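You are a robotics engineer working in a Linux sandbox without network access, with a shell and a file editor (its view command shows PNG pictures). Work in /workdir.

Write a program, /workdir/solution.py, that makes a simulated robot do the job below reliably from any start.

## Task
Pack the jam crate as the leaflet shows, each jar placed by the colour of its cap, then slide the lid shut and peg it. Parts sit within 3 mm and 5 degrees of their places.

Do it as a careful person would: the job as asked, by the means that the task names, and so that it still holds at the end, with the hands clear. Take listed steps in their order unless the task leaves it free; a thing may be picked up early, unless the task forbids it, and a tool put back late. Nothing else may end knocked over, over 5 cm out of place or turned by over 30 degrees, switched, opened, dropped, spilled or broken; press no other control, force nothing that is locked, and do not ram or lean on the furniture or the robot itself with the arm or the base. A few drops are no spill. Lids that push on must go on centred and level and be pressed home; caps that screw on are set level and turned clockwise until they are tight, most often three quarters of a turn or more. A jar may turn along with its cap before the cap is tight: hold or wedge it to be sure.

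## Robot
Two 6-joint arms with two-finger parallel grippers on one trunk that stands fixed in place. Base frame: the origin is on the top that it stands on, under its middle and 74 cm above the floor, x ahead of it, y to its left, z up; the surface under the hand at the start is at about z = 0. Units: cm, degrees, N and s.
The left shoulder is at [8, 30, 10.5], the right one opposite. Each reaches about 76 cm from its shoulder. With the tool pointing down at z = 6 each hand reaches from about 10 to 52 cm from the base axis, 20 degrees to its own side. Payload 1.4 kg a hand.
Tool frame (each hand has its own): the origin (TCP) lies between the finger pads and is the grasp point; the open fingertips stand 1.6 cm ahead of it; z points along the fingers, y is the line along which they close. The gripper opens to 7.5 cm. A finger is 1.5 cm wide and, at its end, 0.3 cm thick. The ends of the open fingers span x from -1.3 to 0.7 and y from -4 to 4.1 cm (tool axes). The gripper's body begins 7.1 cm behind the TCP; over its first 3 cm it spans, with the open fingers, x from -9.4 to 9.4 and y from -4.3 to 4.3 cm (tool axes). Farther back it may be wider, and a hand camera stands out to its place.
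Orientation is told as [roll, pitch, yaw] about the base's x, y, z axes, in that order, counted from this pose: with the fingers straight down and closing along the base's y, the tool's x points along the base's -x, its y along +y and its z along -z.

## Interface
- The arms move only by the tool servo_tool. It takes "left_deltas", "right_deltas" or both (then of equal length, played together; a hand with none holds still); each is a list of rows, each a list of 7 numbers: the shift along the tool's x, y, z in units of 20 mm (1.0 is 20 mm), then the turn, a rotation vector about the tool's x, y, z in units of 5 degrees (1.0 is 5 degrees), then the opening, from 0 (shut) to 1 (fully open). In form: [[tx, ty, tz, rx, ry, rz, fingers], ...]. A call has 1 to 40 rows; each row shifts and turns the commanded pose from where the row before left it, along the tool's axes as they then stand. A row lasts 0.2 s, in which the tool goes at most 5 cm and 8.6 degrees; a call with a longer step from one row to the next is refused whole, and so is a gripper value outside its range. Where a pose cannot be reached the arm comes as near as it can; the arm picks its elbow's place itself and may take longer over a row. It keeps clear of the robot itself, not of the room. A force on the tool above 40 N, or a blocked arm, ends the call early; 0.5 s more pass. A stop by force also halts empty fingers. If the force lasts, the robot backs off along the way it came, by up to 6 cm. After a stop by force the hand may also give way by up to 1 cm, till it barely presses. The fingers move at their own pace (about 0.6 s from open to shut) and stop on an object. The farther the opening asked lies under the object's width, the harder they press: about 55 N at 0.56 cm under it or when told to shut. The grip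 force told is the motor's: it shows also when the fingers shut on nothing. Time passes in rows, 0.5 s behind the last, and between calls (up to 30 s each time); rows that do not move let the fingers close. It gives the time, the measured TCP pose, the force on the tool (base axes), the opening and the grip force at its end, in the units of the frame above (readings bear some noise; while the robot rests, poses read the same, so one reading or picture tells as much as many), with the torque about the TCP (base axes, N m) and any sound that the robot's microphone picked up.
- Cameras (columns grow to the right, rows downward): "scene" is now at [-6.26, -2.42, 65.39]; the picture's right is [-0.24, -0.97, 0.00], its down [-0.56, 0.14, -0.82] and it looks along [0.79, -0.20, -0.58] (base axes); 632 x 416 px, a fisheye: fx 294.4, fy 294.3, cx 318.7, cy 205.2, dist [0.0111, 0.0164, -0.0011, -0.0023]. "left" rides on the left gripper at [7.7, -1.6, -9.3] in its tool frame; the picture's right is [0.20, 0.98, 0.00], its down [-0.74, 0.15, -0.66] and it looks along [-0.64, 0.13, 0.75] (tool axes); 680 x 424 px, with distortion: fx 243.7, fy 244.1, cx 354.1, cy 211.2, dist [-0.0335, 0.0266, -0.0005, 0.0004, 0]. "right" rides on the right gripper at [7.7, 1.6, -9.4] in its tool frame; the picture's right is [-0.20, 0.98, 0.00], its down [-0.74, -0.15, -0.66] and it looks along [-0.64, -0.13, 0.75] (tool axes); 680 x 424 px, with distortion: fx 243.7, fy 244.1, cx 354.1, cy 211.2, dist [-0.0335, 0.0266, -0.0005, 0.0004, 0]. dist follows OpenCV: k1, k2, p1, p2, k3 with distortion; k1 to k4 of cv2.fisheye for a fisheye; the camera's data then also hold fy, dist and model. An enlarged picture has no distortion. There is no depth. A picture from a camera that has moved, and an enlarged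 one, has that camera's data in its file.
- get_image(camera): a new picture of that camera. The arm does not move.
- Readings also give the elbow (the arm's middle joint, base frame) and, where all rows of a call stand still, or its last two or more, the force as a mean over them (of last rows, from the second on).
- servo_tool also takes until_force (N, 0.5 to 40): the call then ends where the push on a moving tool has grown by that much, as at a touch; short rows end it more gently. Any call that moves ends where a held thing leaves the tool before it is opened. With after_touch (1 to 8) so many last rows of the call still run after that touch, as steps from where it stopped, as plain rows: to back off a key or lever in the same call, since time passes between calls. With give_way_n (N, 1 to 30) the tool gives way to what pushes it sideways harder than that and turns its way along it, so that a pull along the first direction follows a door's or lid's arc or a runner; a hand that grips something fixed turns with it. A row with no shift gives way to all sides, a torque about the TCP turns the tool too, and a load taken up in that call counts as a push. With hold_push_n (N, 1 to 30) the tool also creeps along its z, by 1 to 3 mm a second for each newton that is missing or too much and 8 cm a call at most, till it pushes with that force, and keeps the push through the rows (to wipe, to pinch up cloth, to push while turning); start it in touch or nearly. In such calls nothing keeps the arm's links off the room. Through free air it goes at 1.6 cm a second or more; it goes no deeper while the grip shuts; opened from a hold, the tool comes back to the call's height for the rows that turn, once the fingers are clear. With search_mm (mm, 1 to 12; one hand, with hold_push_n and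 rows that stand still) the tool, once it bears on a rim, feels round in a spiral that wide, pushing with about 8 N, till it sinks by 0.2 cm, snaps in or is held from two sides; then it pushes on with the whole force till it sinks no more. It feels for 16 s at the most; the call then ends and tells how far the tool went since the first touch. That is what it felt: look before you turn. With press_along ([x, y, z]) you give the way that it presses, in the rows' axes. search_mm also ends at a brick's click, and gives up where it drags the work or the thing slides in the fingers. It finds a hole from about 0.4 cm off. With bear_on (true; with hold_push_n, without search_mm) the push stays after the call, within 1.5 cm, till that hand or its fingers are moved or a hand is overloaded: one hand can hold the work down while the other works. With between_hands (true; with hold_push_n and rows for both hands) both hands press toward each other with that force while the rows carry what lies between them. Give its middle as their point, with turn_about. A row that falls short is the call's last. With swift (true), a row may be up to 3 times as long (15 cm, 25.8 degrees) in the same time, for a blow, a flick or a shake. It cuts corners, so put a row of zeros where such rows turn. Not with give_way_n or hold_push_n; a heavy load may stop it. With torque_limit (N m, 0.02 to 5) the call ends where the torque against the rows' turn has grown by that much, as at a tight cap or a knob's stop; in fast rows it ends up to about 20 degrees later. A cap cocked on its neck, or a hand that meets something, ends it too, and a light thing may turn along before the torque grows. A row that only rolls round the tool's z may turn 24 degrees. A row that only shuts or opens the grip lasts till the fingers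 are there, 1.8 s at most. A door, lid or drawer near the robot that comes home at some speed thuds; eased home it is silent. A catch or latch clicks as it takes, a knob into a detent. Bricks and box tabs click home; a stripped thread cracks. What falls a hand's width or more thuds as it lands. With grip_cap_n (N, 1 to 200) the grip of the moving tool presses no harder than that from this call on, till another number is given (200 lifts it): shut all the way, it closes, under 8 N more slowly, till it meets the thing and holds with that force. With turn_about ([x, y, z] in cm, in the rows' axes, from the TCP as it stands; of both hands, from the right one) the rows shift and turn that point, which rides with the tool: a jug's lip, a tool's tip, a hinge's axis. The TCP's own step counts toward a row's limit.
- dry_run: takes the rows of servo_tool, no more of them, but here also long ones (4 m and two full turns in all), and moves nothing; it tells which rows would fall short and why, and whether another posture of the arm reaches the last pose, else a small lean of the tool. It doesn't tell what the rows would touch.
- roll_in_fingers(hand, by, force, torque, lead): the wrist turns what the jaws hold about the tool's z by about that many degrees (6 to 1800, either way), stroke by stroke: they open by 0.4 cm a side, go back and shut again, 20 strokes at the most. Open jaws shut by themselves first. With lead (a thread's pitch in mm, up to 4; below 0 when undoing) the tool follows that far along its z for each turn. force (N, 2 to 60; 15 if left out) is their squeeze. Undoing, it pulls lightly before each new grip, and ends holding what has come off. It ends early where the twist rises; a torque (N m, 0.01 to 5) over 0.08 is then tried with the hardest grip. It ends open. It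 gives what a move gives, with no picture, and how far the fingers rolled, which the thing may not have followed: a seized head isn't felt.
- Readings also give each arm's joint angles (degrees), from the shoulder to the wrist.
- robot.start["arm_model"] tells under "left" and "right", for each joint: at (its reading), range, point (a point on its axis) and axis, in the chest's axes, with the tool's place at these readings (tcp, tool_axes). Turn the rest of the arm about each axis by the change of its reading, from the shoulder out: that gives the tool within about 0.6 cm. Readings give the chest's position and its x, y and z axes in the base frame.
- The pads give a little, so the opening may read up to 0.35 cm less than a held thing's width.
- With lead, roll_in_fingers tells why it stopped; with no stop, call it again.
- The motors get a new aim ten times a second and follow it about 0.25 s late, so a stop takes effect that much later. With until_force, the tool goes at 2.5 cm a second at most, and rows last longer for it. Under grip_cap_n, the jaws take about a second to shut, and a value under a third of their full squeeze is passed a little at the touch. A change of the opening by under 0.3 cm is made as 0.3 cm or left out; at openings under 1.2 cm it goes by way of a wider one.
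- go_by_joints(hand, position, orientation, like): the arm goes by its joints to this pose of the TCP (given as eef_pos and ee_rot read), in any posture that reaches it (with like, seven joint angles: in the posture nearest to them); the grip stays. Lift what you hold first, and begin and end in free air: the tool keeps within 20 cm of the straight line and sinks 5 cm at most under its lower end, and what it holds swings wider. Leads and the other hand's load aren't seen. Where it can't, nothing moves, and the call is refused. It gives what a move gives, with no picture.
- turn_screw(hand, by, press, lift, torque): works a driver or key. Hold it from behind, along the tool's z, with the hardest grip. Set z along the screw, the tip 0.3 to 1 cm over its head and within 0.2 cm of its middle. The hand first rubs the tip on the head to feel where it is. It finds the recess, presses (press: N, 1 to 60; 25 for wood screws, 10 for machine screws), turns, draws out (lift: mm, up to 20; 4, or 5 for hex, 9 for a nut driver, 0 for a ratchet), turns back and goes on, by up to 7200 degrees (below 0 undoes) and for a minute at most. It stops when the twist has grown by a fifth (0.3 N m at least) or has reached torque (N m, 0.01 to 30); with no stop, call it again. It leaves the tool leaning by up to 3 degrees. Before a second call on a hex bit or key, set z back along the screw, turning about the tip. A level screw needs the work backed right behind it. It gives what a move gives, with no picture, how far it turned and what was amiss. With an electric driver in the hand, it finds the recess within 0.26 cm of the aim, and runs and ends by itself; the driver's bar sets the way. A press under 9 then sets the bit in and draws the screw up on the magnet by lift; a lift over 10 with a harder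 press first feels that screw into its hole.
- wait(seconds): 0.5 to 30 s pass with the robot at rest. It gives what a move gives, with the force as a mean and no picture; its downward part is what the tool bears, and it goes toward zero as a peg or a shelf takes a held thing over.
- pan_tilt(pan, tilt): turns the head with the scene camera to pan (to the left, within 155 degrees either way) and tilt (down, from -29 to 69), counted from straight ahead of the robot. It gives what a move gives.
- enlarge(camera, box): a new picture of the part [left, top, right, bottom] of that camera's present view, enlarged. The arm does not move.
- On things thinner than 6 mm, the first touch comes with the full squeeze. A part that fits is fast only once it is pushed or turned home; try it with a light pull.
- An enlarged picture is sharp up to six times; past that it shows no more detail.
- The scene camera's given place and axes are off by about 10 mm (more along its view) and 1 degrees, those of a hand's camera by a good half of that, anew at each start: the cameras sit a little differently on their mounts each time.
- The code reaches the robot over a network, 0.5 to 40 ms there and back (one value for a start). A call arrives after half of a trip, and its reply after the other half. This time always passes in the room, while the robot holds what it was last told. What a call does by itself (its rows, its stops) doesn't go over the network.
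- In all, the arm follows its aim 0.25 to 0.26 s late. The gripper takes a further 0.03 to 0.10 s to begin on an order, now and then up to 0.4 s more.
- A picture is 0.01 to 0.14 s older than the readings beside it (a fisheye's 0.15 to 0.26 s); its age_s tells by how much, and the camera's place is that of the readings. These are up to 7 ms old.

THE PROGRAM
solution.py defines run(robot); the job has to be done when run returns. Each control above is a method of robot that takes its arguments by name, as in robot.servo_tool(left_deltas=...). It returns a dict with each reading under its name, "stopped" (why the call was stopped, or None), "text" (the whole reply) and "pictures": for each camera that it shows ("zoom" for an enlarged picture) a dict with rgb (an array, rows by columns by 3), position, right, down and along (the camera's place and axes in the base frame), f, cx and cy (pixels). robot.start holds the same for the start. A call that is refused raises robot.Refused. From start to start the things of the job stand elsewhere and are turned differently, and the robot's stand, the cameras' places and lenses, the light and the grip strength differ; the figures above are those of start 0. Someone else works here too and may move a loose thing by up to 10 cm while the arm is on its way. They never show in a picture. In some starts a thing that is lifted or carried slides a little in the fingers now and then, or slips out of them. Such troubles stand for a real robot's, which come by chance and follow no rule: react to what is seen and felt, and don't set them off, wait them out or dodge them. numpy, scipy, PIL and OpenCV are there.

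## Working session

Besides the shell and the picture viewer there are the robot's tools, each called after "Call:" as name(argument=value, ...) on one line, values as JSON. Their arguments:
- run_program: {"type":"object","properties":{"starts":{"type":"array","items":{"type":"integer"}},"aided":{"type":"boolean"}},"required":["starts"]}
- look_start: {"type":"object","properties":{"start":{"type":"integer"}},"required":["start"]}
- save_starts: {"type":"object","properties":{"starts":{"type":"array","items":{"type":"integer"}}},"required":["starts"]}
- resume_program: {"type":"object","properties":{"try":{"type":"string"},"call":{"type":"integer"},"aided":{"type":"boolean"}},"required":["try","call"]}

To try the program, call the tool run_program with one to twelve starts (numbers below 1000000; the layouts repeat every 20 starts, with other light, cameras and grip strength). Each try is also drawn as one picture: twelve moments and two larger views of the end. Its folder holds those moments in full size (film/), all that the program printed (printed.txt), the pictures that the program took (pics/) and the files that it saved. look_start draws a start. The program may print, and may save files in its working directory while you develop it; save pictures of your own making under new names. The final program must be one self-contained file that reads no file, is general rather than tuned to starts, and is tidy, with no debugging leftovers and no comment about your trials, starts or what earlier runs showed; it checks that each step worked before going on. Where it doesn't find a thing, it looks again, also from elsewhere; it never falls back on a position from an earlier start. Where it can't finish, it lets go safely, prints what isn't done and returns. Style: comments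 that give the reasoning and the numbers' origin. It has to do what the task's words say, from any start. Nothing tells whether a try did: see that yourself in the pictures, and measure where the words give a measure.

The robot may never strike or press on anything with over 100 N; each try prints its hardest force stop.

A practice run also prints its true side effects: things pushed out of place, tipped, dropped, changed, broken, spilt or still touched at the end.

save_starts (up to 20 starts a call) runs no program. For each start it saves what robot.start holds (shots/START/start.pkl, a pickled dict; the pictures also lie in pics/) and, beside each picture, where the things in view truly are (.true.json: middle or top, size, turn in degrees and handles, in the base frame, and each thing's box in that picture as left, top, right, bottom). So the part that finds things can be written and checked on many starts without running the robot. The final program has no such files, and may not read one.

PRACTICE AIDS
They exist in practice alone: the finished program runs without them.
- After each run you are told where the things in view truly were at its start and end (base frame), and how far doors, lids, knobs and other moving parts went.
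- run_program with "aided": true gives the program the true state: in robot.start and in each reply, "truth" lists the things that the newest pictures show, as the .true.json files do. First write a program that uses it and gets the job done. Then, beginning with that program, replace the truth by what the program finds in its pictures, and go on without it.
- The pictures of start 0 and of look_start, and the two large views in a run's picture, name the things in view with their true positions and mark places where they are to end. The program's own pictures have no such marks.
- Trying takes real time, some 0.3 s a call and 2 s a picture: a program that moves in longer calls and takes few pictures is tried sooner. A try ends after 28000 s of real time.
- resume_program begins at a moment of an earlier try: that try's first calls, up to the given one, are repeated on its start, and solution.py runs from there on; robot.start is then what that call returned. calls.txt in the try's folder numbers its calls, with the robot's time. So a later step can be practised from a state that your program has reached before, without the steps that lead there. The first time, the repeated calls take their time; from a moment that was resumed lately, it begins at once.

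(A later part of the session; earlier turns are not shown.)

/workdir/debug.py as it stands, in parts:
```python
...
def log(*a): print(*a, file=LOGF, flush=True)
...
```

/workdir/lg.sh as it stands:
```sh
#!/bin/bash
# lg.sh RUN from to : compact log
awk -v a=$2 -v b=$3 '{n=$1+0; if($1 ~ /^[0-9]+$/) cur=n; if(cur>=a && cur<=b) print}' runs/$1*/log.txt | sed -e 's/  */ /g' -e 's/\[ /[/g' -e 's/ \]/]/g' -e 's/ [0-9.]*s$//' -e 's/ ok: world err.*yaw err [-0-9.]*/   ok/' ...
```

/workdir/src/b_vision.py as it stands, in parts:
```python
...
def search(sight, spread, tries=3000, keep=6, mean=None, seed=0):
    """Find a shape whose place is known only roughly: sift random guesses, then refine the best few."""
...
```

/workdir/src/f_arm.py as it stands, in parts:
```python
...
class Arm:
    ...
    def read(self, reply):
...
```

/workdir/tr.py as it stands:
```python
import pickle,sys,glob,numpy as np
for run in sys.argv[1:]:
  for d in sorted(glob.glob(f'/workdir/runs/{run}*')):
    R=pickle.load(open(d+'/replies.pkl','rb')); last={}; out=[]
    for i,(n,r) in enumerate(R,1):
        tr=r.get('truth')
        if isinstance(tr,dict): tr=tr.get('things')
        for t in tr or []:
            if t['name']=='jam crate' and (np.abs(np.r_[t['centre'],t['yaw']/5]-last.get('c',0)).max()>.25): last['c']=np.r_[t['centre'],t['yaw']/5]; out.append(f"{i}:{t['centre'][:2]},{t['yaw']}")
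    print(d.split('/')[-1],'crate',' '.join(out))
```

Call:
run_program(starts=[1,2,5,7], aided=true)

```text
start 1: the program crashed; ended at 458 s after 326 calls; force stops 0; side effects: none; picture: runs/017_start1/film.png
truly, at the start (base frame, cm): jam crate middle [33.5, 5.1, 4.5], turned -164.0 degrees; long divider middle [44.0, -25.0, 3.0], turned -90.0 degrees; short divider middle [38.5, -18.2, 3.0], turned -90.0 degrees; short divider middle [38.5, -31.8, 3.0], turned -90.0 degrees; strawberry jam jar middle [33.0, 21.6, 3.8], turned -125.0 degrees; quince jam jar middle [41.8, 30.4, 3.8], turned -111.0 degrees; plum jam jar middle [24.2, 21.6, 3.8], turned -97.0 degrees; gooseberry jam jar middle [41.8, 21.6, 3.8], turned -83.0 degrees; apricot jam jar middle [24.2, 30.4, 3.8], turned -69.0 degrees; blueberry jam jar middle [33.0, 30.4, 3.8], turned -55.0 degrees; sliding lid middle [28.0, -22.8, 3.0], turned -90.0 degrees; lid peg middle [27.5, -35.8, 2.3], turned -90.0 degrees; green tray middle [33.0, 26.0, 0.8], turned -90.0 degrees; green tray middle [33.5, -25.0, 1.1], turned -90.0 degrees; yellow t-shirt middle [43.7, 53.6, 3.4], its own corners (two of the hem, then the upper outer ends) [[43.7, 46.7, 0.2], [43.7, 52.4, 0.1], [53.0, 56.5, 0.1], [35.5, 47.7, 0.5]], the middle of its top edge [44.2, 62.7, 0.2], 21% lying open; jam crate leaflet middle [59.8, 8.6, 13.3], turned -89.0 degrees
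truly, at the end (base frame, cm): jam crate middle [21.7, 2.6, 4.5], turned -91.0 degrees; long divider middle [21.7, 2.6, 3.2], turned -91.0 degrees; short divider middle [21.8, 5.6, 3.2], turned 179.0 degrees; short divider middle [21.6, -0.4, 3.2], turned -1.0 degrees; strawberry jam jar middle [24.9, 8.8, 4.0], turned 19.0 degrees; quince jam jar middle [25.0, 2.4, 4.0], turned -112.0 degrees; plum jam jar middle [24.9, -3.5, 4.0], turned -98.0 degrees; gooseberry jam jar middle [18.8, 8.8, 4.0], turned -9.0 degrees; apricot jam jar middle [18.8, 2.7, 4.0], turned -30.0 degrees; blueberry jam jar middle [18.8, -3.4, 4.0], turned -56.0 degrees; sliding lid middle [28.0, -22.8, 3.0], turned -90.0 degrees; lid peg middle [27.5, -35.8, 2.3], turned -90.0 degrees; green tray middle [33.5, -25.0, 1.1], turned -90.0 degrees; green tray middle [33.0, 26.0, 0.8], turned -90.0 degrees; jam crate leaflet middle [59.8, 8.6, 13.3], turned -89.0 degrees
Traceback (most recent call last):
  File "solution.py", line 1552, in run
    try: _run(SPY)
         ~~~~^^^^^
  File "solution.py", line 1449, in run
    for p in j.jars: j.fit_jar(p)
                     ~~~~~~~~~^^^
  File "solution.py", line 1529, in g
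    r = f(self, *a, **k)
  File "solution.py", line 1377, in fit_jar
    self.insert_jar(part)
    ~~~~~~~~~~~~~~~^^^^^^
  File "solution.py", line 1529, in g
    r = f(self, *a, **k)
  File "solution.py", line 1386, in insert_jar
    self.let_go(part, part.width + 0.35 if inward[0] else 2 * (CELL_X - CAP_RADIUS - 0.45))
    ~~~~~~~~~~~^^^^^^^^^^^^^^^^^^^^^^^^^^^^^^^^^^^^^^^^^^^^^^^^^^^^^^^^^^^^^^^^^^^^^^^^^^^^
  File "solution.py", line 1529, in g
    r = f(self, *a, **k)
  File "solution.py", line 1350, in let_go
    arm.go(arm.eased(pose((0, 0, 16 - T[2, 3]) + 2.5 * T[:3, 0] * [1, 1, 0]) @ T))
           ~~~~~~~~~^^^^^^^^^^^^^^^^^^^^^^^^^^^^^^^^^^^^^^^^^^^^^^^^^^^^^^^^^^^^^
  File "solution.py", line 780, in eased
    raise Trouble(f"the {self.side} arm does not reach {T[:3, 3].round(1)}")
<run_path>.Trouble: the left arm does not reach [16.6  2.6 16. ]

start 2: the program crashed; ended at 461 s after 332 calls; force stops 0; side effects: crate lid is still touched; picture: runs/017_start2/film.png
truly, at the start (base frame, cm): jam crate middle [34.4, 4.2, 4.5], turned -179.0 degrees; long divider middle [44.0, -25.0, 3.0], turned -90.0 degrees; short divider middle [38.5, -18.2, 3.0], turned -90.0 degrees; short divider middle [38.5, -31.8, 3.0], turned -90.0 degrees; strawberry jam jar middle [33.0, 21.6, 3.8], turned -125.0 degrees; quince jam jar middle [41.8, 30.4, 3.8], turned -111.0 degrees; plum jam jar middle [24.2, 21.6, 3.8], turned -97.0 degrees; gooseberry jam jar middle [41.8, 21.6, 3.8], turned -83.0 degrees; apricot jam jar middle [24.2, 30.4, 3.8], turned -69.0 degrees; blueberry jam jar middle [33.0, 30.4, 3.8], turned -55.0 degrees; sliding lid middle [28.0, -22.8, 3.0], turned -90.0 degrees; lid peg middle [27.5, -35.8, 2.3], turned -90.0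 degrees; green tray middle [33.0, 26.0, 0.8], turned -90.0 degrees; green tray middle [33.5, -25.0, 1.1], turned -90.0 degrees; yellow t-shirt middle [43.7, 53.6, 3.4], its own corners (two of the hem, then the upper outer ends) [[43.7, 46.7, 0.2], [43.7, 52.4, 0.1], [53.0, 56.5, 0.1], [35.5, 47.7, 0.5]], the middle of its top edge [44.2, 62.7, 0.2], 21% lying open; jam crate leaflet middle [59.0, 4.8, 13.3], turned -90.0 degrees
truly, at the end (base frame, cm): jam crate middle [22.5, 2.6, 4.5], turned -91.0 degrees; long divider middle [22.5, 2.6, 3.2], turned -91.0 degrees; short divider middle [22.6, 5.6, 3.2], turned 179.0 degrees; short divider middle [22.3, -0.5, 3.2], turned -1.0 degrees; strawberry jam jar middle [25.6, 8.6, 4.0], turned 58.0 degrees; quince jam jar middle [25.8, 2.4, 4.0], turned -113.0 degrees; plum jam jar middle [25.4, -3.5, 4.0], turned -99.0 degrees; gooseberry jam jar middle [19.7, 8.8, 4.0], turned -10.0 degrees; apricot jam jar middle [19.6, 2.7, 4.0], turned -31.0 degrees; blueberry jam jar middle [19.4, -3.4, 4.0], turned -57.0 degrees; sliding lid middle [22.1, -19.8, 11.3], turned -91.0 degrees; lid peg middle [27.4, -35.8, 2.3], turned -90.0 degrees; green tray middle [33.4, -25.0, 1.1], turned -90.0 degrees; green tray middle [33.0, 26.0, 0.8], turned -90.0 degrees; yellow t-shirt middle [43.7, 53.6, 3.4], its own corners (two of the hem, then the upper outer ends) [[43.7, 46.7, 0.2], [43.7, 52.4, 0.1], [53.0, 56.5, 0.1], [35.5, 47.7, 0.5]], the middle of its top edge [44.2, 62.7, 0.2], 21% lying open
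Traceback (most recent call last):
  File "solution.py", line 1552, in run
    try: _run(SPY)
         ~~~~^^^^^
  File "solution.py", line 1450, in run
    j.park(j.left); j.fit_lid(j.lid); j.fit_peg(j.peg); j.park(j.right); j.oversee(j.crate,j.lid,j.peg)
                    ~~~~~~~~~^^^^^^^
  File "solution.py", line 1529, in g
    r = f(self, *a, **k)
  File "solution.py", line 1400, in fit_lid
    self.insert_lid(lid)
    ~~~~~~~~~~~~~~~^^^^^
  File "solution.py", line 1529, in g
    r = f(self, *a, **k)
  File "solution.py", line 1425, in insert_lid
    self.look_at(lid)
    ~~~~~~~~~~~~^^^^^
  File "solution.py", line 1289, in look_at
    self.see(part.arm, part, self.crate)
    ~~~~~~~~^^^^^^^^^^^^^^^^^^^^^^^^^^^^
  File "solution.py", line 1059, in see
    raise Lost(f"the {thing.name} is not where it should be")
<run_path>.Lost: the crate is not where it should be

start 5: the program crashed; ended at 471 s after 342 calls; force stops 0; side effects: crate lid is still touched; picture: runs/017_start5/film.png
truly, at the start (base frame, cm): jam crate middle [34.7, 3.5, 4.5], turned -95.0 degrees; long divider middle [44.0, -25.0, 3.0], turned -90.0 degrees; short divider middle [38.5, -18.2, 3.0], turned -90.0 degrees; short divider middle [38.5, -31.8, 3.0], turned -90.0 degrees; strawberry jam jar middle [34.7, 22.4, 3.8], turned -120.0 degrees; quince jam jar middle [42.8, 31.9, 3.8], turned -106.0 degrees; plum jam jar middle [25.9, 21.7, 3.8], turned -92.0 degrees; gooseberry jam jar middle [43.5, 23.1, 3.8], turned -78.0 degrees; apricot jam jar middle [25.2, 30.5, 3.8], turned -64.0 degrees; blueberry jam jar middle [34.0, 31.2, 3.8], turned -50.0 degrees; sliding lid middle [28.0, -22.8, 3.0], turned -90.0 degrees; lid peg middle [27.5, -35.8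, 2.3], turned -90.0 degrees; green tray middle [34.4, 26.8, 0.8], turned -85.0 degrees; green tray middle [33.5, -25.0, 1.1], turned -90.0 degrees; yellow t-shirt middle [43.7, 53.6, 3.4], its own corners (two of the hem, then the upper outer ends) [[43.7, 46.7, 0.2], [43.7, 52.4, 0.1], [53.0, 56.5, 0.1], [35.5, 47.7, 0.5]], the middle of its top edge [44.2, 62.7, 0.2], 21% lying open; jam crate leaflet middle [60.0, 6.0, 13.3], turned -90.0 degrees
truly, at the end (base frame, cm): jam crate middle [24.6, 2.7, 4.5], turned -90.0 degrees; long divider middle [24.7, 2.8, 3.2], turned -90.0 degrees; short divider middle [24.7, 5.8, 3.2], turned 180.0 degrees; short divider middle [24.6, -0.3, 3.2], turned -180.0 degrees; strawberry jam jar middle [27.6, 8.8, 4.0], turned 44.0 degrees; quince jam jar middle [27.7, 2.6, 4.0], turned -107.0 degrees; plum jam jar middle [28.0, -3.3, 4.0], turned -93.0 degrees; gooseberry jam jar middle [21.5, 9.0, 4.0], turned -4.0 degrees; apricot jam jar middle [21.7, 2.7, 4.0], turned -25.0 degrees; blueberry jam jar middle [21.8, -3.3, 4.0], turned -52.0 degrees; sliding lid middle [24.8, -19.6, 11.2], turned -90.0 degrees; lid peg middle [27.5, -35.8, 2.3], turned -90.0 degrees; green tray middle [33.5, -25.0, 1.1], turned -90.0 degrees; green tray middle [34.4, 26.8, 0.8], turned -85.0 degrees; yellow t-shirt middle [43.7, 53.6, 3.4], its own corners (two of the hem, then the upper outer ends) [[43.7, 46.7, 0.2], [43.7, 52.4, 0.1], [53.0, 56.5, 0.1], [35.5, 47.7, 0.5]], the middle of its top edge [44.2, 62.7, 0.2], 21% lying open; jam crate leaflet middle [60.0, 6.0, 13.3], turned -90.0 degrees
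Traceback (most recent call last):
  File "solution.py", line 1552, in run
    try: _run(SPY)
         ~~~~^^^^^
  File "solution.py", line 1450, in run
    j.park(j.left); j.fit_lid(j.lid); j.fit_peg(j.peg); j.park(j.right); j.oversee(j.crate,j.lid,j.peg)
                    ~~~~~~~~~^^^^^^^
  File "solution.py", line 1529, in g
    r = f(self, *a, **k)
  File "solution.py", line 1400, in fit_lid
    self.insert_lid(lid)
    ~~~~~~~~~~~~~~~^^^^^
  File "solution.py", line 1529, in g
    r = f(self, *a, **k)
  File "solution.py", line 1425, in insert_lid
    self.look_at(lid)
    ~~~~~~~~~~~~^^^^^
  File "solution.py", line 1289, in look_at
    self.see(part.arm, part, self.crate)
    ~~~~~~~~^^^^^^^^^^^^^^^^^^^^^^^^^^^^
  File "solution.py", line 1059, in see
    raise Lost(f"the {thing.name} is not where it should be")
<run_path>.Lost: the crate is not where it should be

start 7: the program ran to its end; ended at 536 s after 402 calls; force stops 0; side effects: none; picture: runs/017_start7/film.png
truly, at the start (base frame, cm): jam crate middle [37.4, 3.0, 4.5], turned -89.0 degrees; long divider middle [43.8, -25.8, 3.0], turned -90.0 degrees; short divider middle [38.3, -19.1, 3.0], turned -90.0 degrees; short divider middle [38.4, -32.7, 3.0], turned -90.0 degrees; strawberry jam jar middle [33.0, 21.6, 3.8], turned -125.0 degrees; quince jam jar middle [41.8, 30.4, 3.8], turned -111.0 degrees; plum jam jar middle [24.2, 21.6, 3.8], turned -97.0 degrees; gooseberry jam jar middle [41.8, 21.6, 3.8], turned -83.0 degrees; apricot jam jar middle [24.2, 30.4, 3.8], turned -69.0 degrees; blueberry jam jar middle [33.0, 30.4, 3.8], turned -55.0 degrees; sliding lid middle [27.8, -23.7, 3.0], turned -90.0 degrees; lid peg middle [27.4, -36.8, 2.3], turned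 -90.0 degrees; green tray middle [33.0, 26.0, 0.8], turned -90.0 degrees; green tray middle [33.3, -25.9, 1.1], turned -90.0 degrees; yellow t-shirt middle [43.7, 53.6, 3.4], its own corners (two of the hem, then the upper outer ends) [[43.7, 46.7, 0.2], [43.7, 52.4, 0.1], [53.0, 56.5, 0.1], [35.5, 47.7, 0.5]], the middle of its top edge [44.2, 62.7, 0.2], 21% lying open; jam crate leaflet middle [59.1, 5.0, 13.3], turned -90.0 degrees
truly, at the end (base frame, cm): jam crate middle [23.7, 2.2, 4.5], turned -90.0 degrees; long divider middle [23.7, 2.2, 3.2], turned -90.0 degrees; short divider middle [23.7, 5.2, 3.2], turned 180.0 degrees; short divider middle [23.6, -0.8, 3.2], turned 1.0 degrees; strawberry jam jar middle [26.8, 8.4, 4.0], turned 61.0 degrees; quince jam jar middle [27.0, 2.2, 4.0], turned -110.0 degrees; plum jam jar middle [26.9, -3.9, 4.0], turned -96.0 degrees; gooseberry jam jar middle [20.9, 8.4, 4.0], turned -7.0 degrees; apricot jam jar middle [20.7, 2.3, 4.0], turned -28.0 degrees; blueberry jam jar middle [20.8, -3.8, 4.0], turned -54.0 degrees; sliding lid middle [23.8, 1.5, 9.0], turned -90.0 degrees; lid peg middle [23.7, -7.6, 8.3], turned -50.0 degrees; green tray middle [33.0, 26.0, 0.8], turned -90.0 degrees; green tray middle [33.3, -25.9, 1.1], turned -89.0 degrees; yellow t-shirt middle [43.7, 53.6, 3.4], its own corners (two of the hem, then the upper outer ends) [[43.7, 46.7, 0.2], [43.7, 52.4, 0.1], [53.0, 56.5, 0.1], [35.5, 47.7, 0.5]], the middle of its top edge [44.2, 62.7, 0.2], 21% lying open
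```

```bash
cd /workdir && for s in 1 2 5 7; do echo == $s; grep -h 'PROBE\|real time\|STOPPED\|TEXT' runs/017_start$s/log.txt | sed -e 's/  */ /g' -e 's/\[ /[/g' -e 's/ \]/]/g' | cut -c1-250; done; python3 tr.py 017
```

```text
== 1
157 PROBE jars crate [21.7, 2.8] -91.0 | red [-0.15 0.04] | sho [-0.05 0.05] yaw 0.0 | sho [-0.05 -0.05] yaw 0.0
194 PROBE jars crate [21.7, 2.6] -91.0 | red [-0.15 0.04] | pur [-0.26 0.25] | sho [0.05 0.05] yaw 0.0 | sho [-0.05 -0.05] yaw 0.0
230 PROBE jars crate [21.7, 2.6] -91.0 | red [-0.15 0.04] | pur [-0.06 0.26] | yel [0.04 0.25] | sho [0.05 0.05] yaw 0.0 | sho [-0.05 -0.05] yaw 0.0
262 PROBE jars crate [21.7, 2.6] -91.0 | red [-0.15 0.04] | pur [-0.06 0.26] | yel [0.04 0.25] | gre [0.05 0.04] | sho [0.05 0.05] yaw 0.0 | sho [-0.05 -0.05] yaw 0.0
295 PROBE jars crate [21.7, 2.6] -91.0 | red [-0.15 0.04] | pur [-0.06 0.26] | yel [0.14 0.25] | gre [0.05 0.04] | blu [-0.15 0.25] | sho [0.05 0.05] yaw 0.0 | sho [-0.05 -0.05] yaw 0.0
real time 829
== 2
150 PROBE jars crate [22.5, 2.9] -91.0 | red [0.05 -0.06] | sho [0.05 0.05] yaw 0.0 | sho [0.15 -0.14] yaw 0.0
187 PROBE jars crate [22.5, 2.7] -92.0 | red [-0. -0.16] | pur [-0.2 0.06] | sho [0.05 -0.] yaw 1.0 | sho [0.06 -0.09] yaw 2.0
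220 PROBE jars crate [22.5, 2.7] -92.0 | red [-0. -0.16] | pur [-0. 0.06] | yel [0.18 0.26] | sho [0.05 -0.] yaw 1.0 | sho [0.06 -0.09] yaw 2.0
254 PROBE jars crate [22.5, 2.7] -92.0 | red [-0. -0.16] | pur [-0. 0.06] | yel [0.08 0.25] | gre [0.1 0.04] | sho [0.05 -0.] yaw 1.0 | sho [0.06 -0.09] yaw 2.0
286 PROBE jars crate [22.5, 2.6] -91.0 | red [0.05 -0.06] | pur [-0.05 -0.04] | yel [0.14 0.25] | gre [0.05 0.14] | blu [-0.25 0.05] | sho [0.05 0.05] yaw 0.0 | sho [0.05 -0.15] yaw 0.0
319 PROBE jars crate [22.5, 2.6] -91.0 | red [0.05 -0.06] | pur [-0.05 -0.04] | yel [0.14 0.25] | gre [-0.05 0.14] | blu [-0.05 0.06] | ora [-0.05 0.15] | sho [0.05 0.05] yaw 0.0 | sho [0.05 -0.15] yaw 0.0
real time 836
== 5
159 PROBE jars crate [24.7, 2.8] -90.0 | red [0. -0.05] | sho [-0.05 0.] yaw 0.0 | sho [-0.05 0.] yaw 0.0
193 PROBE jars crate [24.7, 2.6] -90.0 | red [0. -0.05] | pur [-0.4 0.25] | sho [-0.15 0.] yaw -1.0 | sho [-0.15 0.] yaw 1.0
230 PROBE jars crate [24.7, 2.6] -90.0 | red [0. -0.05] | pur [-0.1 0.25] | yel [0. 0.05] | sho [-0.05 0.] yaw -1.0 | sho [-0.15 0.] yaw 1.0
263 PROBE jars crate [24.7, 2.8] -90.0 | red [0.1 -0.05] | pur [0. 0.25] | yel [0.1 -0.05] | gre [-0.1 -0.05] | sho [-0.05 0.] yaw -1.0 | sho [-0.05 0.] yaw 1.0
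297 PROBE jars crate [24.6, 2.7] -90.0 | red [0. -0.05] | pur [-0.1 0.35] | yel [0.1 0.05] | gre [-0.2 -0.05] | blu [-0.3 0.25] | sho [-0.05 0.1] yaw 0.0 | sho [-0.05 0.] yaw 0.0
329 PROBE jars crate [24.6, 2.7] -90.0 | red [0. -0.05] | pur [-0.1 0.35] | yel [0.1 0.05] | gre [-0.2 -0.05] | blu [-0.1 0.25] | ora [0. 0.15] | sho [-0.05 0.1] yaw 0.0 | sho [-0.05 0.] yaw 0.0
real time 855
== 7
160 PROBE jars crate [23.7, 2.4] -90.0 | red [0.2 0.05] | sho [0.05 0.] yaw 0.0 | sho [0.15 -0.1] yaw 0.0
200 PROBE jars crate [23.7, 2.2] -90.0 | red [0.1 0.05] | pur [-0.3 0.15] | sho [0.05 0.] yaw 0.0 | sho [0.05 -0.1] yaw 2.0
233 PROBE jars crate [23.7, 2.2] -90.0 | red [-0.1 0.05] | pur [0. 0.15] | yel [0. 0.25] | sho [0.05 0.] yaw 0.0 | sho [0.05 -0.1] yaw 2.0
267 PROBE jars crate [23.7, 2.2] -90.0 | red [-0.1 0.05] | pur [0. 0.15] | yel [0. 0.25] | gre [0.2 0.15] | sho [0.05 0.] yaw 0.0 | sho [0.05 -0.1] yaw 2.0
301 PROBE jars crate [23.7, 2.2] -90.0 | red [-0.1 0.05] | pur [0. 0.15] | yel [0. 0.25] | gre [0.2 0.15] | blu [-0.2 0.15] | sho [0.05 0.] yaw 0.0 | sho [0.05 -0.1] yaw 1.0
332 PROBE jars crate [23.7, 2.2] -90.0 | red [0. 0.05] | pur [0. 0.15] | yel [0. 0.25] | gre [-0.1 0.15] | blu [0. 0.15] | ora [-0.1 0.05] | sho [0.05 0.] yaw 0.0 | sho [0.05 -0.1] yaw 1.0
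real time 970
017_start1 crate 1:[33.5, 5.1],-164.0 22:[21.7, 2.9],-91.0 190:[21.7, 2.6],-91.0
017_start2 crate 1:[34.4, 4.2],-179.0 22:[22.4, 2.9],-91.0 282:[22.5, 2.6],-91.0
017_start5 crate 1:[34.7, 3.5],-95.0 22:[24.8, 2.8],-90.0
017_start7 crate 1:[37.4, 3.0],-89.0 22:[23.7, 2.3],-90.0
```

View /workdir/runs/017_start7/film.png

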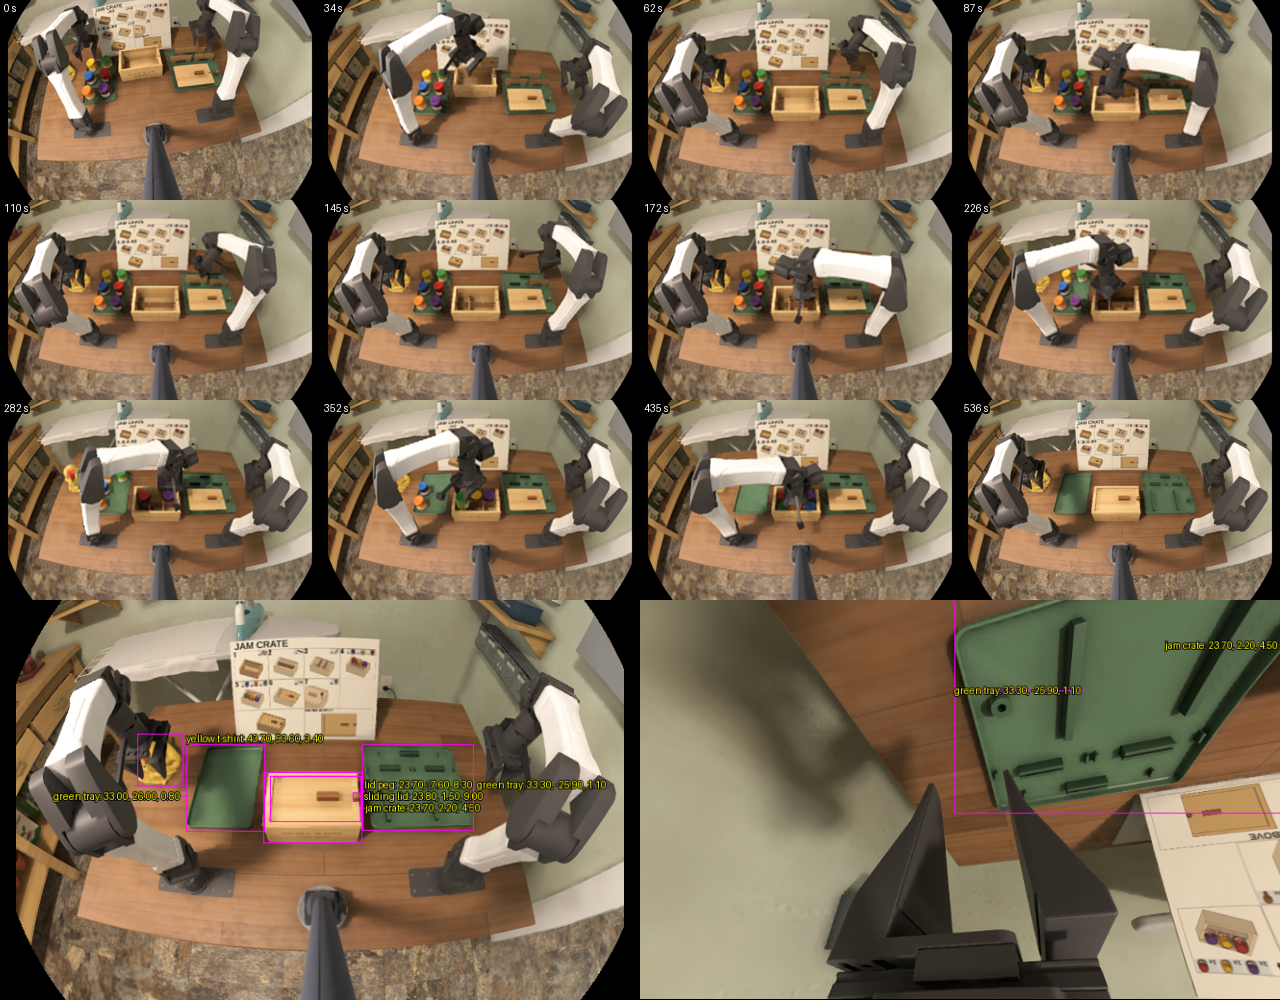

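```bash
cd /workdir && ./lg.sh 017_start5 160 194 | cut -c1-150; echo; ./lg.sh 017_start5 330 345
```

```text
 161 fit yellow jar share 0.81 n 30 odd 1.4 shift [0.06 0.15 0.01 -0. -0.08 0.06]
   ok in crate [-28.75 18.13 3.91] true [-29.1 18.1 3.8] yaw -106.0 tilt 0
 161 fit green jar share 0.87 n 67 odd 2.8 shift [0.15 0.07 -0.13 -0.14 -0.02 0.02]
   ok in crate [-20.04 18.82 3.88] true [-20.3 18.8 3.8] yaw -78.0 tilt 0
 161 fit blue jar share 0.82 n 81 odd 2.3 shift [-0.02 0.05 -0.02 0.02 -0.26 0.02]
   ok in crate [-28.14 9.41 3.89] true [-28.4 9.3 3.8] yaw -50.0 tilt 0
 161 fit orange jar share 0.87 n 146 odd 3.6 shift [0.04 -0.06 0.05 0.24 -0.01 0.24]
   ok in crate [-27.51 0.67 3.9] true [-27.7 0.5 3.8] yaw -64.0 tilt 0
 161 fit purple jar share 0.88 n 141 odd 2.0 shift [-0.02 -0.01 0.08 0.06 0.12 0.01]
   ok in crate [-18.73 1.34 3.89] true [-18.9 1.2 3.8] yaw -92.0 tilt 0
 162 go left [24.88 21.35 10.87] miss [-0.17 0.05 0.04] [0.12 -0.06 0.11] F [2.8 -1.5 2.9] gap 6.6
 163 fit purple jar share 0.85 n 164 odd 3.2 shift [-0.03 0.02 0.03 0.13 -0.31 -0.02]
   ok in crate [-18.74 1.34 3.89] true [-18.9 1.2 3.8] yaw -92.0 tilt 0
 164 go left [24.88 21.35 7.87] miss [0.02 0. -0.08] [0.24 0.3 -0.09] F [0.7 -1.7 3.4] gap 6.6
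 165 fit purple jar share 0.81 n 176 odd 1.1 shift [-0.03 0.05 -0.01 -0.1 -0.09 0.]
   ok in crate [-18.75 1.34 3.89] true [-18.9 1.2 3.8] yaw -92.0 tilt 0
 167 go left [24.91 21.27 10.27] miss [0.07 -0.07 -0.1] [0.02 -0.24 -0.2] F [-0.6 0.1 -5.2] gap 4.9
 168 go left [24.98 21.21 17.46] miss [-0.01 -0.08 -0.42] [0.19 0.14 -0.32] F [-3.3 3.6 -7.9] gap 4.9
 169 fit purple jar share 0.80 n 164 odd 1.5 shift [-0.02 -0.07 0.01 -0.45 -0.37 -0.02]
   ok in crate [-18.5 1.37 13.26] true [-18.7 1.3 13.1] yaw -93.0 tilt 0
 169 t=263 > bring purple jar
 171 fit purple jar share 0.78 n 164 odd 3.1 shift [-0.05 0.03 0.02 0.3 0.05 0.02]
   ok in crate [6.15 0.79 13.85] true [6. 0.8 13.6] yaw -93.0 tilt 0
 171 fit crate share 0.93 n 278 odd 3.4 shift [0.08 -0.03 0.1 -0.32 0.12 0.06]
 171 t=268 > insert_jar purple jar
 171 t=268 > line_up purple jar 0.2
 172 go left [26.38 -3.27 16.69] miss [-0.03 0.04 -0.14] [0.18 0.07 0.] F [-4.8 5.1 -5.3] gap 4.9
 173 fit purple jar share 0.76 n 163 odd 0.3 shift [-0.03 0.01 0. 0.06 0.07 0.03]
   ok in crate [5.8 2.76 12.73] true [5.8 2.7 12.5] yaw -93.0 tilt 1
 173 fit crate share 0.93 n 283 odd 3.6 shift [-0.1 0.06 0.04 0.04 0.04 0.2]
 174 fit crate share 0.97 n 708 odd 0.7 shift [0.04 0.04 -0.07 -0.03 -0.03 -0.12]
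 174 fit purple jar share 0.00 n 0 odd 0.0 shift [0. 0. 0. 0. 0. 0.]
 line_up None offset [-0.24 -0.35 8.65 -0.17 0.16 -0.07] height 8.66
 174 t=270 > sink purple jar 8.370000000000001 
 175 go left [26.4 -3.26 15.64] miss [-0.06 -0.1 -0.35] [0.46 0.19 -0.16] F [3.3 -8.6 2.3] gap 4.9
 sink True offset [-0.21 -0.33 7.42 -0.19 0.46 -0.16] height 7.44
 175 t=272 > line_up purple jar 0.15
 176 go left [26.64 -3.52 13.52] miss [0.08 0.05 0.03] [0.47 0.1 0.05] F [-1. 1.1 -2.] gap 4.9
 177 fit purple jar share 0.77 n 164 odd 0.4 shift [-0.03 -0.01 0.03 -0.04 -0.05 0.03]
   ok in crate [6.02 3.11 9.74] true [6. 3.1 9.5] yaw -93.0 tilt 1
 177 fit crate share 0.96 n 287 odd 1.8 shift [-0.02 0.05 0.08 0.14 0.04 0.2]
 178 fit crate share 0.97 n 687 odd 1.4 shift [0.05 -0. -0.06 -0.03 -0.03 -0.25]
 178 fit purple jar share 0.00 n 0 odd 0.0 shift [0. 0. 0. 0. 0. 0.]
 line_up None offset [-0.08 0. 5.63 -0.13 0.42 -0.03] height 5.65
 178 t=274 > sink purple jar 5.2 
 179 go left [26.68 -3.52 12.47] miss [-0. 0.05 -0.47] [0.61 0.34 -0.03] F [3.3 -6. 0.5] gap 4.9
 sink True offset [-0.13 -0.04 4.13 -0.34 0.61 -0.03] height 4.16
 179 t=276 > line_up purple jar 0.1
 180 go left [26.68 -3.53 8.57] miss [-0.11 0.04 -0.37] [0.46 0.13 -0.06] F [3.5 -6.8 -0.2] gap 4.9
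 181 fit purple jar share 0.88 n 128 odd 1.2 shift [-0.05 -0.01 -0.01 -0.02 0.42 0.01]
   ok in crate [6.03 2.93 4.36] true [5.9 3.1 4.2] yaw -93.0 tilt 1
 181 fit crate share 0.90 n 323 odd 1.9 shift [0.03 -0.11 0.04 0.2 0.01 0.18]
 182 fit crate share 0.98 n 555 odd 1.6 shift [0.03 0.06 -0.02 -0.05 -0.07 -0.23]
 182 fit purple jar share 0.00 n 0 odd 0.0 shift [0. 0. 0. 0. 0. 0.]
 183 go left [26.61 -3.54 8.58] miss [0.07 0.06 -0.28] [0.39 0.13 0.12] F [-0.6 3.6 -4.8] gap 4.9
 184 go left [26.61 -3.54 8.58] miss [0.07 0.06 -0.27] [0.39 0.13 0.12] F [0.9 -0.5 -3.1] gap 4.9
 185 go left [26.61 -3.54 8.58] miss [0.07 0.05 -0.27] [0.39 0.13 0.12] F [0.6 0.1 -2.9] gap 4.9
 186 go left [26.61 -3.54 8.58] miss [0.07 0.05 -0.26] [0.39 0.13 0.12] F [0.4 -1.4 -2.6] gap 4.9
 line_up None offset [-0.1 0.06 0.44 -0.13 0.39 0.12] height 0.46
 186 t=282 > seat purple jar
 187 go left [26.61 -3.54 7.73] miss [0.11 0.01 0.22] [0.03 -0.09 0.08] F [3.7 -7.9 3.6] gap 4.9
 seat None offset [-0.1 0.19 0.04 -0.02 0.11 0.22] height 0.04
 188 t=284 > let_go purple jar 5.35
 190 go left [26.81 -3.39 10.45] miss [0.09 -0.04 -0.14] [0.01 -0.01 0.13] F [-0.2 1.1 -1.2] gap 5.3
 191 go left [24.54 -3.41 16.] miss [0.15 -0.07 -0.39] [0.29 0.19 0.15] F [0.1 0.6 -2.6] gap 5.3
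 192 fit crate share 0.95 n 396 odd 5.3 shift [0.23 -0.06 0.06 -0.27 0.12 -0.29]
 192 fit purple jar share 0.85 n 112 odd 8.8 shift [-0.01 0.24 0.27 -0.19 0.43 0.]
   ok in crate [5.86 3.17 4.14] true [5.7 3.3 4.] yaw -92.0 tilt 0
193 PROBE jars crate [24.7, 2.6] -90.0 | red [0. -0.05] | pur [-0.4 0.25] | sho [-0.15 0.] yaw -1.0 | sho [-0.15 0.] yaw 1.0
 193 t=288 > fit_jar yellow jar
 193 t=288 > pick yellow jar

 330 t=456 > fit_lid lid
 330 t=456 > pick lid
 332 fit lid share 0.95 n 152 odd 6.2 shift [-0.14 -0.05 -0.1 0.41 -0.02 0.04]
   ok in crate [25.44 3.15 2.91] true [25.4 3.4 3.] yaw -90.0 tilt 0
 333 go right [26.75 -25.13 7.34] miss [0.03 0.1 -0.01] [0.02 0.05 -0.09] F [1.2 -0.2 2.7] gap 4.0
 334 fit lid share 0.89 n 178 odd 1.8 shift [0.08 -0.03 -0.06 0.03 0.01 0.09]
   ok in crate [25.46 3.15 2.91] true [25.4 3.4 3.] yaw -90.0 tilt 0
 335 go right [26.75 -25.15 4.34] miss [-0.13 -0.01 -0.03] [0.06 -0.28 0.19] F [0.6 1.7 2.7] gap 4.0
 336 fit lid share 0.89 n 257 odd 1.8 shift [0.07 0.02 0.01 -0.08 0.01 -0.16]
   ok in crate [25.46 3.15 2.91] true [25.4 3.4 3.] yaw -90.0 tilt 0
 338 go right [26.58 -25.17 6.77] miss [-0.15 0.07 -0.11] [-0.1 -0.18 0.15] F [0.5 -1.3 -3.8] gap 1.52
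 339 go right [26.42 -25.11 12.57] miss [-0.12 0.01 -0.05] [-0.01 0.1 0.01] F [-0.8 -1.3 -5.4] gap 1.52
 340 fit lid share 0.83 n 236 odd 1.5 shift [0.02 -0.02 -0.02 -0.08 -0.15 -0.37]
   ok in crate [25.41 2.67 11.24] true [25.4 2.9 11.3] yaw -90.0 tilt 0
 341 t=471 > insert_lid lid
 342 fit lid share 0.83 n 237 odd 0.2 shift [0.01 -0.01 -0.01 0.01 -0.05 0.01]
   ok in crate [22.31 -0.06 11.06] true [22.3 0.2 11.2] yaw -90.0 tilt 0
 342 fit crate share 0.00 n 0 odd 0.0 shift [0. 0. 0. 0. 0. 0.]
real time 855
```

```bash
cd /workdir && cat > jst.py <<'E'
import re,sys,glob,numpy as np
np.set_printoptions(precision=2,suppress=True,linewidth=200)
vec=lambda s:np.array([float(x) for x in s.split()])
for d in sorted(sum([glob.glob(f'runs/{r}*') for r in sys.argv[1:]],[])):
    L=open(d+'/log.txt').read().split('\n'); cur=None
    for i,l in enumerate(L):
        m=re.search(r'> insert_jar (\w+)',l)
        if m: cur=m[1]; errs=[]; lu=None
        if not cur: continue
        m=re.search(r'in crate \[(.*?)\] true \[(.*?)\]',l)
        if m and f'fit {cur}' in L[i-1]: errs.append(vec(m[1])-vec(m[2]))
        m=re.search(r'line_up None offset \[(.*?)\]',l)
        if m: lu=vec(m[1])
        m=re.search(r'seat None offset \[(.*?)\]',l)
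        if m: se=vec(m[1])
        if 'PROBE' in l:
            m=re.search(cur[:3]+r' \[(.*?)\]',l)
            print(d[-7:],cur[:3],'err hi',np.mean(errs[:3],0),'low',errs[3],'after',errs[-1],'| lineup',lu[:3],'seat',se[:3],'true',vec(m[1])); cur=None
E
python3 jst.py 017 | sort -k2,2
```

```text
_start1 blu err hi [-0.04 -0.05  0.1 ] low [-0.02 -0.2   0.14] after [-0.02 -0.2   0.14] | lineup [-0.01  0.08  0.74] seat [-0.1   0.09  0.11] true [-0.15  0.25]
_start2 blu err hi [-0.06 -0.16  0.14] low [ 0.05 -0.06  0.11] after [ 0.05 -0.06  0.11] | lineup [0.02 0.04 0.68] seat [-0.03 -0.05  0.11] true [-0.25  0.05]
_start5 blu err hi [-0.03 -0.04  0.17] low [ 0.08 -0.19  0.14] after [ 0.08 -0.19  0.14] | lineup [-0.01 -0.04  0.75] seat [-0.12  0.16  0.05] true [-0.3   0.25]
_start7 blu err hi [-0.03 -0.04  0.15] low [ 0.04 -0.09  0.13] after [ 0.04 -0.09  0.13] | lineup [-0.07  0.05  0.63] seat [0.04 0.02 0.09] true [-0.2   0.15]
_start1 gre err hi [-0.02 -0.02  0.08] low [ 0.01 -0.09  0.13] after [-0.07 -0.04  0.09] | lineup [-0.1  -0.02  0.68] seat [0.03 0.05 0.08] true [0.05 0.04]
_start2 gre err hi [-0.11  0.05  0.17] low [-0.08 -0.03  0.13] after [-0.09  0.02  0.09] | lineup [ 0.02 -0.04  0.71] seat [-0.02  0.1   0.18] true [0.1  0.04]
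_start5 gre err hi [-0.03  0.05  0.13] low [0.03 0.04 0.13] after [-0.09  0.06  0.05] | lineup [-0.08  0.01  0.67] seat [-0.17 -0.06  0.07] true [-0.1  -0.05]
_start7 gre err hi [-0.1   0.07  0.15] low [0.03 0.03 0.1 ] after [-0.13  0.    0.11] | lineup [0.01 0.09 0.74] seat [0.18 0.17 0.07] true [0.2  0.15]
_start2 ora err hi [ 0.01 -0.11  0.18] low [ 0.   -0.12  0.11] after [ 0.   -0.12  0.11] | lineup [0.03 0.01 0.63] seat [-0.08  0.07  0.05] true [-0.05  0.15]
_start5 ora err hi [-0.   -0.12  0.12] low [-0.02 -0.17  0.1 ] after [-0.02 -0.17  0.1 ] | lineup [ 0.04 -0.    0.65] seat [ 0.01 -0.06  0.13] true [0.   0.15]
_start7 ora err hi [-0.02 -0.05  0.16] low [ 0.   -0.07  0.1 ] after [ 0.   -0.07  0.1 ] | lineup [ 0.12 -0.07  0.71] seat [-0.04 -0.09  0.08] true [-0.1   0.05]
_start1 pur err hi [-0.05 -0.08  0.24] low [ 0.1  -0.17  0.14] after [ 0.1  -0.17  0.14] | lineup [0.11 0.03 0.63] seat [ 0.04 -0.01  0.05] true [-0.26  0.25]
_start2 pur err hi [-0.08  0.02  0.16] low [ 0.03 -0.1   0.08] after [ 0.03 -0.1   0.08] | lineup [-0.19 -0.07  0.27] seat [ 0.08 -0.19  0.08] true [-0.2   0.06]
_start5 pur err hi [ 0.05 -0.03  0.21] low [ 0.16 -0.13  0.14] after [ 0.16 -0.13  0.14] | lineup [-0.1   0.06  0.44] seat [-0.1   0.19  0.04] true [-0.4   0.25]
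_start7 pur err hi [-0.04 -0.    0.19] low [ 0.05 -0.07  0.12] after [ 0.05 -0.07  0.12] | lineup [-0.12  0.    0.31] seat [-0.04 -0.    0.  ] true [-0.3   0.15]
_start1 red err hi [-0.05 -0.17  0.01] low [ 0.15 -0.18 -0.24] after [-0.01 -0.01  0.04] | lineup [-0.06 -0.03  0.68] seat [-0.01 -0.09 -0.12] true [-0.15  0.04]
_start2 red err hi [-0.13 -0.    0.11] low [-0.05  0.06  0.06] after [-0.05  0.06  0.06] | lineup [ 0.01 -0.03  0.65] seat [-0.04 -0.1   0.06] true [ 0.05 -0.06]
_start5 red err hi [-0.09  0.1   0.11] low [0.09 0.08 0.09] after [0.09 0.08 0.09] | lineup [0.06 0.05 0.68] seat [ 0.08 -0.05  0.03] true [ 0.   -0.05]
_start7 red err hi [-0.17  0.04  0.1 ] low [-0.16 -0.03  0.13] after [-0.1   0.03  0.07] | lineup [ 0.06 -0.01  0.69] seat [ 0.09 -0.01  0.06] true [0.2  0.05]
_start1 yel err hi [-0.01 -0.09  0.12] low [ 0.01 -0.14  0.12] after [ 0.01 -0.14  0.12] | lineup [-0.04  0.06  0.62] seat [0.13 0.13 0.1 ] true [0.04 0.25]
_start2 yel err hi [ 0.02 -0.07  0.11] low [-0.06 -0.14  0.11] after [-0.06 -0.14  0.11] | lineup [-0.01  0.1   0.71] seat [0.22 0.1  0.12] true [0.18 0.26]
_start5 yel err hi [ 0.05 -0.03  0.13] low [ 0.04 -0.06  0.07] after [ 0.04 -0.06  0.07] | lineup [ 0.05 -0.06  0.66] seat [ 0.15 -0.13  0.05] true [0.   0.05]
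_start7 yel err hi [-0.03 -0.    0.11] low [ 0.02 -0.13  0.11] after [ 0.02 -0.13  0.11] | lineup [0.06 0.05 0.76] seat [0.1  0.06 0.09] true [0.   0.25]
```

```bash
cd /workdir && ./lg.sh 017_start7 343 402 | grep -v 'ok in\|fit lid share 0.[89]' | cut -c1-130 | head -90; cd runs/017_start7; ls ov_3[4-9]* ov_4* | tr '\n' ' '
```

```text
 344 t=461 > insert_lid lid
 345 fit crate share 0.81 n 33 odd 5.1 shift [-0.02 -0.22 -0.22 -0.02 -0.14 0.27]
 346 fit crate share 0.92 n 540 odd 2.9 shift [0.02 0.02 -0.01 -0.21 -0.03 -0.03]
 346 t=461 > start_lid lid
 346 t=461 > line_up lid 0.08
 347 go right [24.54 -20.56 10.72] miss [-0.1 -0.07 -0.17] [-0.21 0.28 -0.19] F [0.7 -2.2 1.] gap 1.53
 348 fit crate share 0.96 n 37 odd 2.9 shift [-0.07 0. -0. -0.08 -0.21 0.05]
 349 fit crate share 0.93 n 554 odd 0.3 shift [0.04 0.01 -0.01 -0.05 0.01 -0.]
 350 go right [24.55 -20.56 10.74] miss [-0.12 -0.04 -0.15] [-0.14 0.2 0.02] F [-3.2 -1.4 -3.3] gap 1.53
 351 go right [24.55 -20.56 10.74] miss [-0.03 -0.05 -0.08] [-0.04 0.01 -0.11] F [-1.4 -0.6 -3.] gap 1.53
 352 go right [24.55 -20.56 10.74] miss [-0.01 -0.05 -0.06] [-0.04 0.01 -0.11] F [-1.7 0.1 -3.] gap 1.53
 line_up None offset [20.25 -0. 0.26 -0.01 -1.04 -0.11] height 0.44
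 353 go right [24.52 -19.16 10.58] miss [-0.09 -0.57 -0.17] [-1.38 0.34 -0.11] F [-2.6 -3.2 -2.3] gap 1.53
 355 go right [24.5 -18.09 10.48] miss [0. -0.13 0.06] [-0.49 0.15 -0.01] F [-2.9 -2.3 -2.4] gap 1.53
 356 fit crate share 0.98 n 40 odd 1.3 shift [-0.12 -0.08 -0.01 -0.04 -0.1 -0.04]
 357 fit crate share 0.98 n 519 odd 1.3 shift [0.08 0.11 -0.03 0.07 0. 0.12]
 357 fit lid share 1.00 n 195 odd 8.2 shift [0.04 0.03 -0. -0.55 -0.23 0.13]
 358 go right [24.38 -13.86 10.35] miss [0.07 -0.27 0.09] [-0.67 0.25 -0.08] F [-1.5 -1.8 -1.] gap 1.53
 359 fit crate share 0.98 n 60 odd 1.1 shift [-0.02 0.02 -0.01 0. -0.19 -0.02]
 360 fit crate share 1.00 n 545 odd 0.9 shift [0.06 0.05 -0.02 0.05 0.05 0.07]
 360 fit lid share 1.00 n 173 odd 1.5 shift [-0. -0.02 0.13 0.01 -0.07 0.]
 361 go right [24.29 -7.87 10.34] miss [-0.04 -0.29 -0.05] [-0.66 0.28 -0.31] F [-2.3 -3.8 -1.8] gap 1.53
 362 fit crate share 0.93 n 136 odd 1.4 shift [-0.07 -0.07 -0.02 -0.14 -0.12 0.09]
 363 fit crate share 0.98 n 532 odd 1.2 shift [0.06 0.1 -0.06 0.05 0.06 -0.04]
 363 fit lid share 1.00 n 119 odd 1.8 shift [-0. -0.01 0.14 -0.02 -0.05 -0.]
 364 go right [24.15 -1.34 10.34] miss [0.08 -0.02 -0.07] [-0.43 -0.14 0.02] F [-2.9 -5.6 -2.7] gap 1.53
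 365 fit crate share 0.96 n 344 odd 3.4 shift [0.05 0.04 -0.05 0.12 -0.32 0.01]
 366 fit crate share 0.99 n 498 odd 1.2 shift [0.03 0.08 -0.09 0.05 -0.1 -0.03]
 366 fit lid share 1.00 n 102 odd 4.3 shift [0.03 -0.01 0.1 -0.41 -0.03 0.02]
 367 go right [24.15 0.06 10.34] miss [0.06 -0.3 -0.03] [-0.08 0.03 0.02] F [-3.7 -6.5 -2.4] gap 1.53
 368 fit crate share 0.95 n 321 odd 1.1 shift [-0.02 -0.02 -0.04 0.14 -0.03 0.02]
 369 fit crate share 1.00 n 492 odd 1.1 shift [0.04 0.05 -0.01 0.11 -0.08 -0.06]
 369 fit lid share 1.00 n 49 odd 3.2 shift [-0. -0.08 -0.05 -0.04 0.1 0.03]
 369 t=495 > let_go lid 4.0
 371 go right [24.3 -0.12 12.88] miss [0.16 0.05 0.02] [0.14 -0.15 -0.1] F [-1.8 -3. -2.1] gap 4.05
 372 go right [24.48 -2.5 16.] miss [0.19 0.16 -0.15] [-0.06 -0.12 0.14] F [0. 0.1 -2.8] gap 4.05
 373 fit crate share 0.90 n 328 odd 2.0 shift [0.19 0.09 -0.03 -0.01 -0.08 -0.06]
 373 t=500 > fit_peg peg
 373 t=500 > pick peg
 375 fit peg share 0.93 n 37 odd 0.6 shift [0.06 -0.06 0.02 0.03 -0.02 -0.01]
 376 go right [28.47 -36.5 7.45] miss [-0.12 -0.08 -0.03] [0.12 0.02 -0.11] F [1.1 0.3 2.9] gap 4.05
 377 fit peg share 0.87 n 44 odd 1.2 shift [0. 0.09 0.03 -0.07 -0.09 0.]
 378 go right [28.47 -36.51 4.45] miss [-0.17 -0.1 0.05] [-0.04 0.46 -0.3] F [0.2 -0.8 1.9] gap 4.05
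 379 go right [28.47 -36.51 4.45] miss [0.01 -0.03 0.05] [0.14 0.07 -0.11] F [0.1 -0.3 -0.2] gap 4.05
 380 fit peg share 0.86 n 49 odd 2.2 shift [-0.05 0.01 0.1 0.04 -0.06 -0.01]
 382 go right [28.39 -36.51 6.94] miss [-0.03 -0.14 0.15] [-0.14 -0.15 -0.15] F [0.4 1.4 -3.2] gap 1.46
 383 go right [28.36 -36.65 14.12] miss [-0.01 -0.1 0.26] [-0.13 -0.28 -0.07] F [-2.7 1.2 -3.5] gap 1.46
 384 fit peg share 0.94 n 29 odd 0.9 shift [-0.04 0.04 -0.01 0.35 0.17 0.]
 384 t=513 > bring peg
 386 fit peg share 0.96 n 30 odd 0.1 shift [0.01 -0.01 0.01 -0.03 -0.09 0.01]
 386 fit crate share 0.86 n 174 odd 4.6 shift [-0.09 -0.1 -0.07 0.08 -0.29 0.13]
 386 t=517 > insert_peg peg
 386 t=517 > line_up peg 0.06
 387 go right [24.3 -7.65 12.74] miss [-0.18 -0.05 -0.02] [-0.48 0.33 -0.16] F [-2. -3.3 -2.5] gap 1.46
 388 fit peg share 0.94 n 29 odd 0.0 shift [0. -0. -0.01 -0.03 -0.01 0.01]
 388 fit crate share 0.91 n 211 odd 2.6 shift [-0.1 -0.02 -0.03 0.05 -0.17 -0.01]
 389 fit crate share 1.00 n 592 odd 1.1 shift [-0.06 0.05 -0.12 0.02 -0.02 -0.01]
 389 fit peg share 0.00 n 0 odd 0.0 shift [0. 0. 0. 0. 0. 0.]
 390 go right [24.28 -7.6 12.75] miss [-0.09 -0.07 -0.04] [-0.24 0.26 0.15] F [-0.4 -1.6 -0.2] gap 1.46
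 391 go right [24.28 -7.6 12.75] miss [-0.11 -0.04 -0.03] [-0.11 0.3 -0.24] F [0.1 -1.8 -0.6] gap 1.46
 392 go right [24.28 -7.6 12.75] miss [-0.07 -0.02 -0.03] [-0.14 0.17 0.14] F [-1.9 -3.6 -2.2] gap 1.46
 393 go right [24.28 -7.6 12.75] miss [-0.04 -0.06 -0.03] [-0.14 0.17 0.04] F [-0.3 0.8 0.4] gap 1.46
 line_up None offset [0.07 -0.05 2.52 -0.18 -0.14 0.04] height 2.52
 393 t=523 > sink peg 2.1 
 394 go right [24.28 -7.6 11.7] miss [0.06 -0.05 -0.02] [-0.07 0.07 0.02] F [1.8 2.4 1.3] gap 1.46
 sink True offset [0.06 0.06 1.48 -0.07 -0.07 0.02] height 1.48
 394 t=524 > seat peg
 395 go right [24.28 -7.6 10.05] miss [-0.05 0.05 0.28] [0.04 -0.1 -0.01] F [1.6 0.6 4.7] gap 1.46
 seat None offset [0.01 0.05 0.13 0.11 0.03 -0.11] height 0.13
 396 t=527 > let_go peg 4.0
 398 go right [24.33 -7.62 12.83] miss [0.15 0.14 0.07] [0.25 -0.21 0.08] F [-0.4 -0.9 -2.5] gap 3.94
 399 go right [24.53 -9.88 16.] miss [0.1 0.04 0.05] [0.15 -0.24 0.04] F [-1.2 0.5 -2.] gap 3.94
 400 fit crate share 0.82 n 220 odd 0.9 shift [0.1 0.05 -0.07 0.02 -0.04 0.02]
 400 fit peg share 0.97 n 30 odd 0.4 shift [-0.06 0.01 0.02 0.06 -0.26 0.]
 402 fit crate share 1.00 n 705 odd 1.7 shift [-0.11 0.03 -0.08 0.08 -0.01 0.]
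 402 fit peg share 0.95 n 55 odd 2.3 shift [0.1 -0.06 0.14 -0.4 0.08 -0.]
real time 970
ov_343.jpg ov_345.jpg ov_346.jpg ov_348.jpg ov_349.jpg ov_356.jpg ov_357.jpg ov_359.jpg ov_360.jpg ov_362.jpg ov_363.jpg ov_365.jpg ov_366.jpg ov_368.jpg ov_369.jpg ov_373.jpg ov_375.jpg ov_377.jpg ov_380.jpg ov_384.jpg ov_386.jpg ov_388.jpg ov_389.jpg ov_400.jpg ov_402.jpg 
```

```bash
cd /workdir && python3 - <<'E'
import cv2,numpy as np
d='runs/017_start7/'
ims=[cv2.imread(d+f'ov_{n}.jpg') for n in (348,349,386,402)]
ims=[cv2.resize(i,None,fx=480/i.shape[0],fy=480/i.shape[0],interpolation=cv2.INTER_AREA) for i in ims]
cv2.imwrite('m.png',np.vstack([np.hstack(ims[:2]),np.hstack(ims[2:])]))
E
```

```text
(no output)
```

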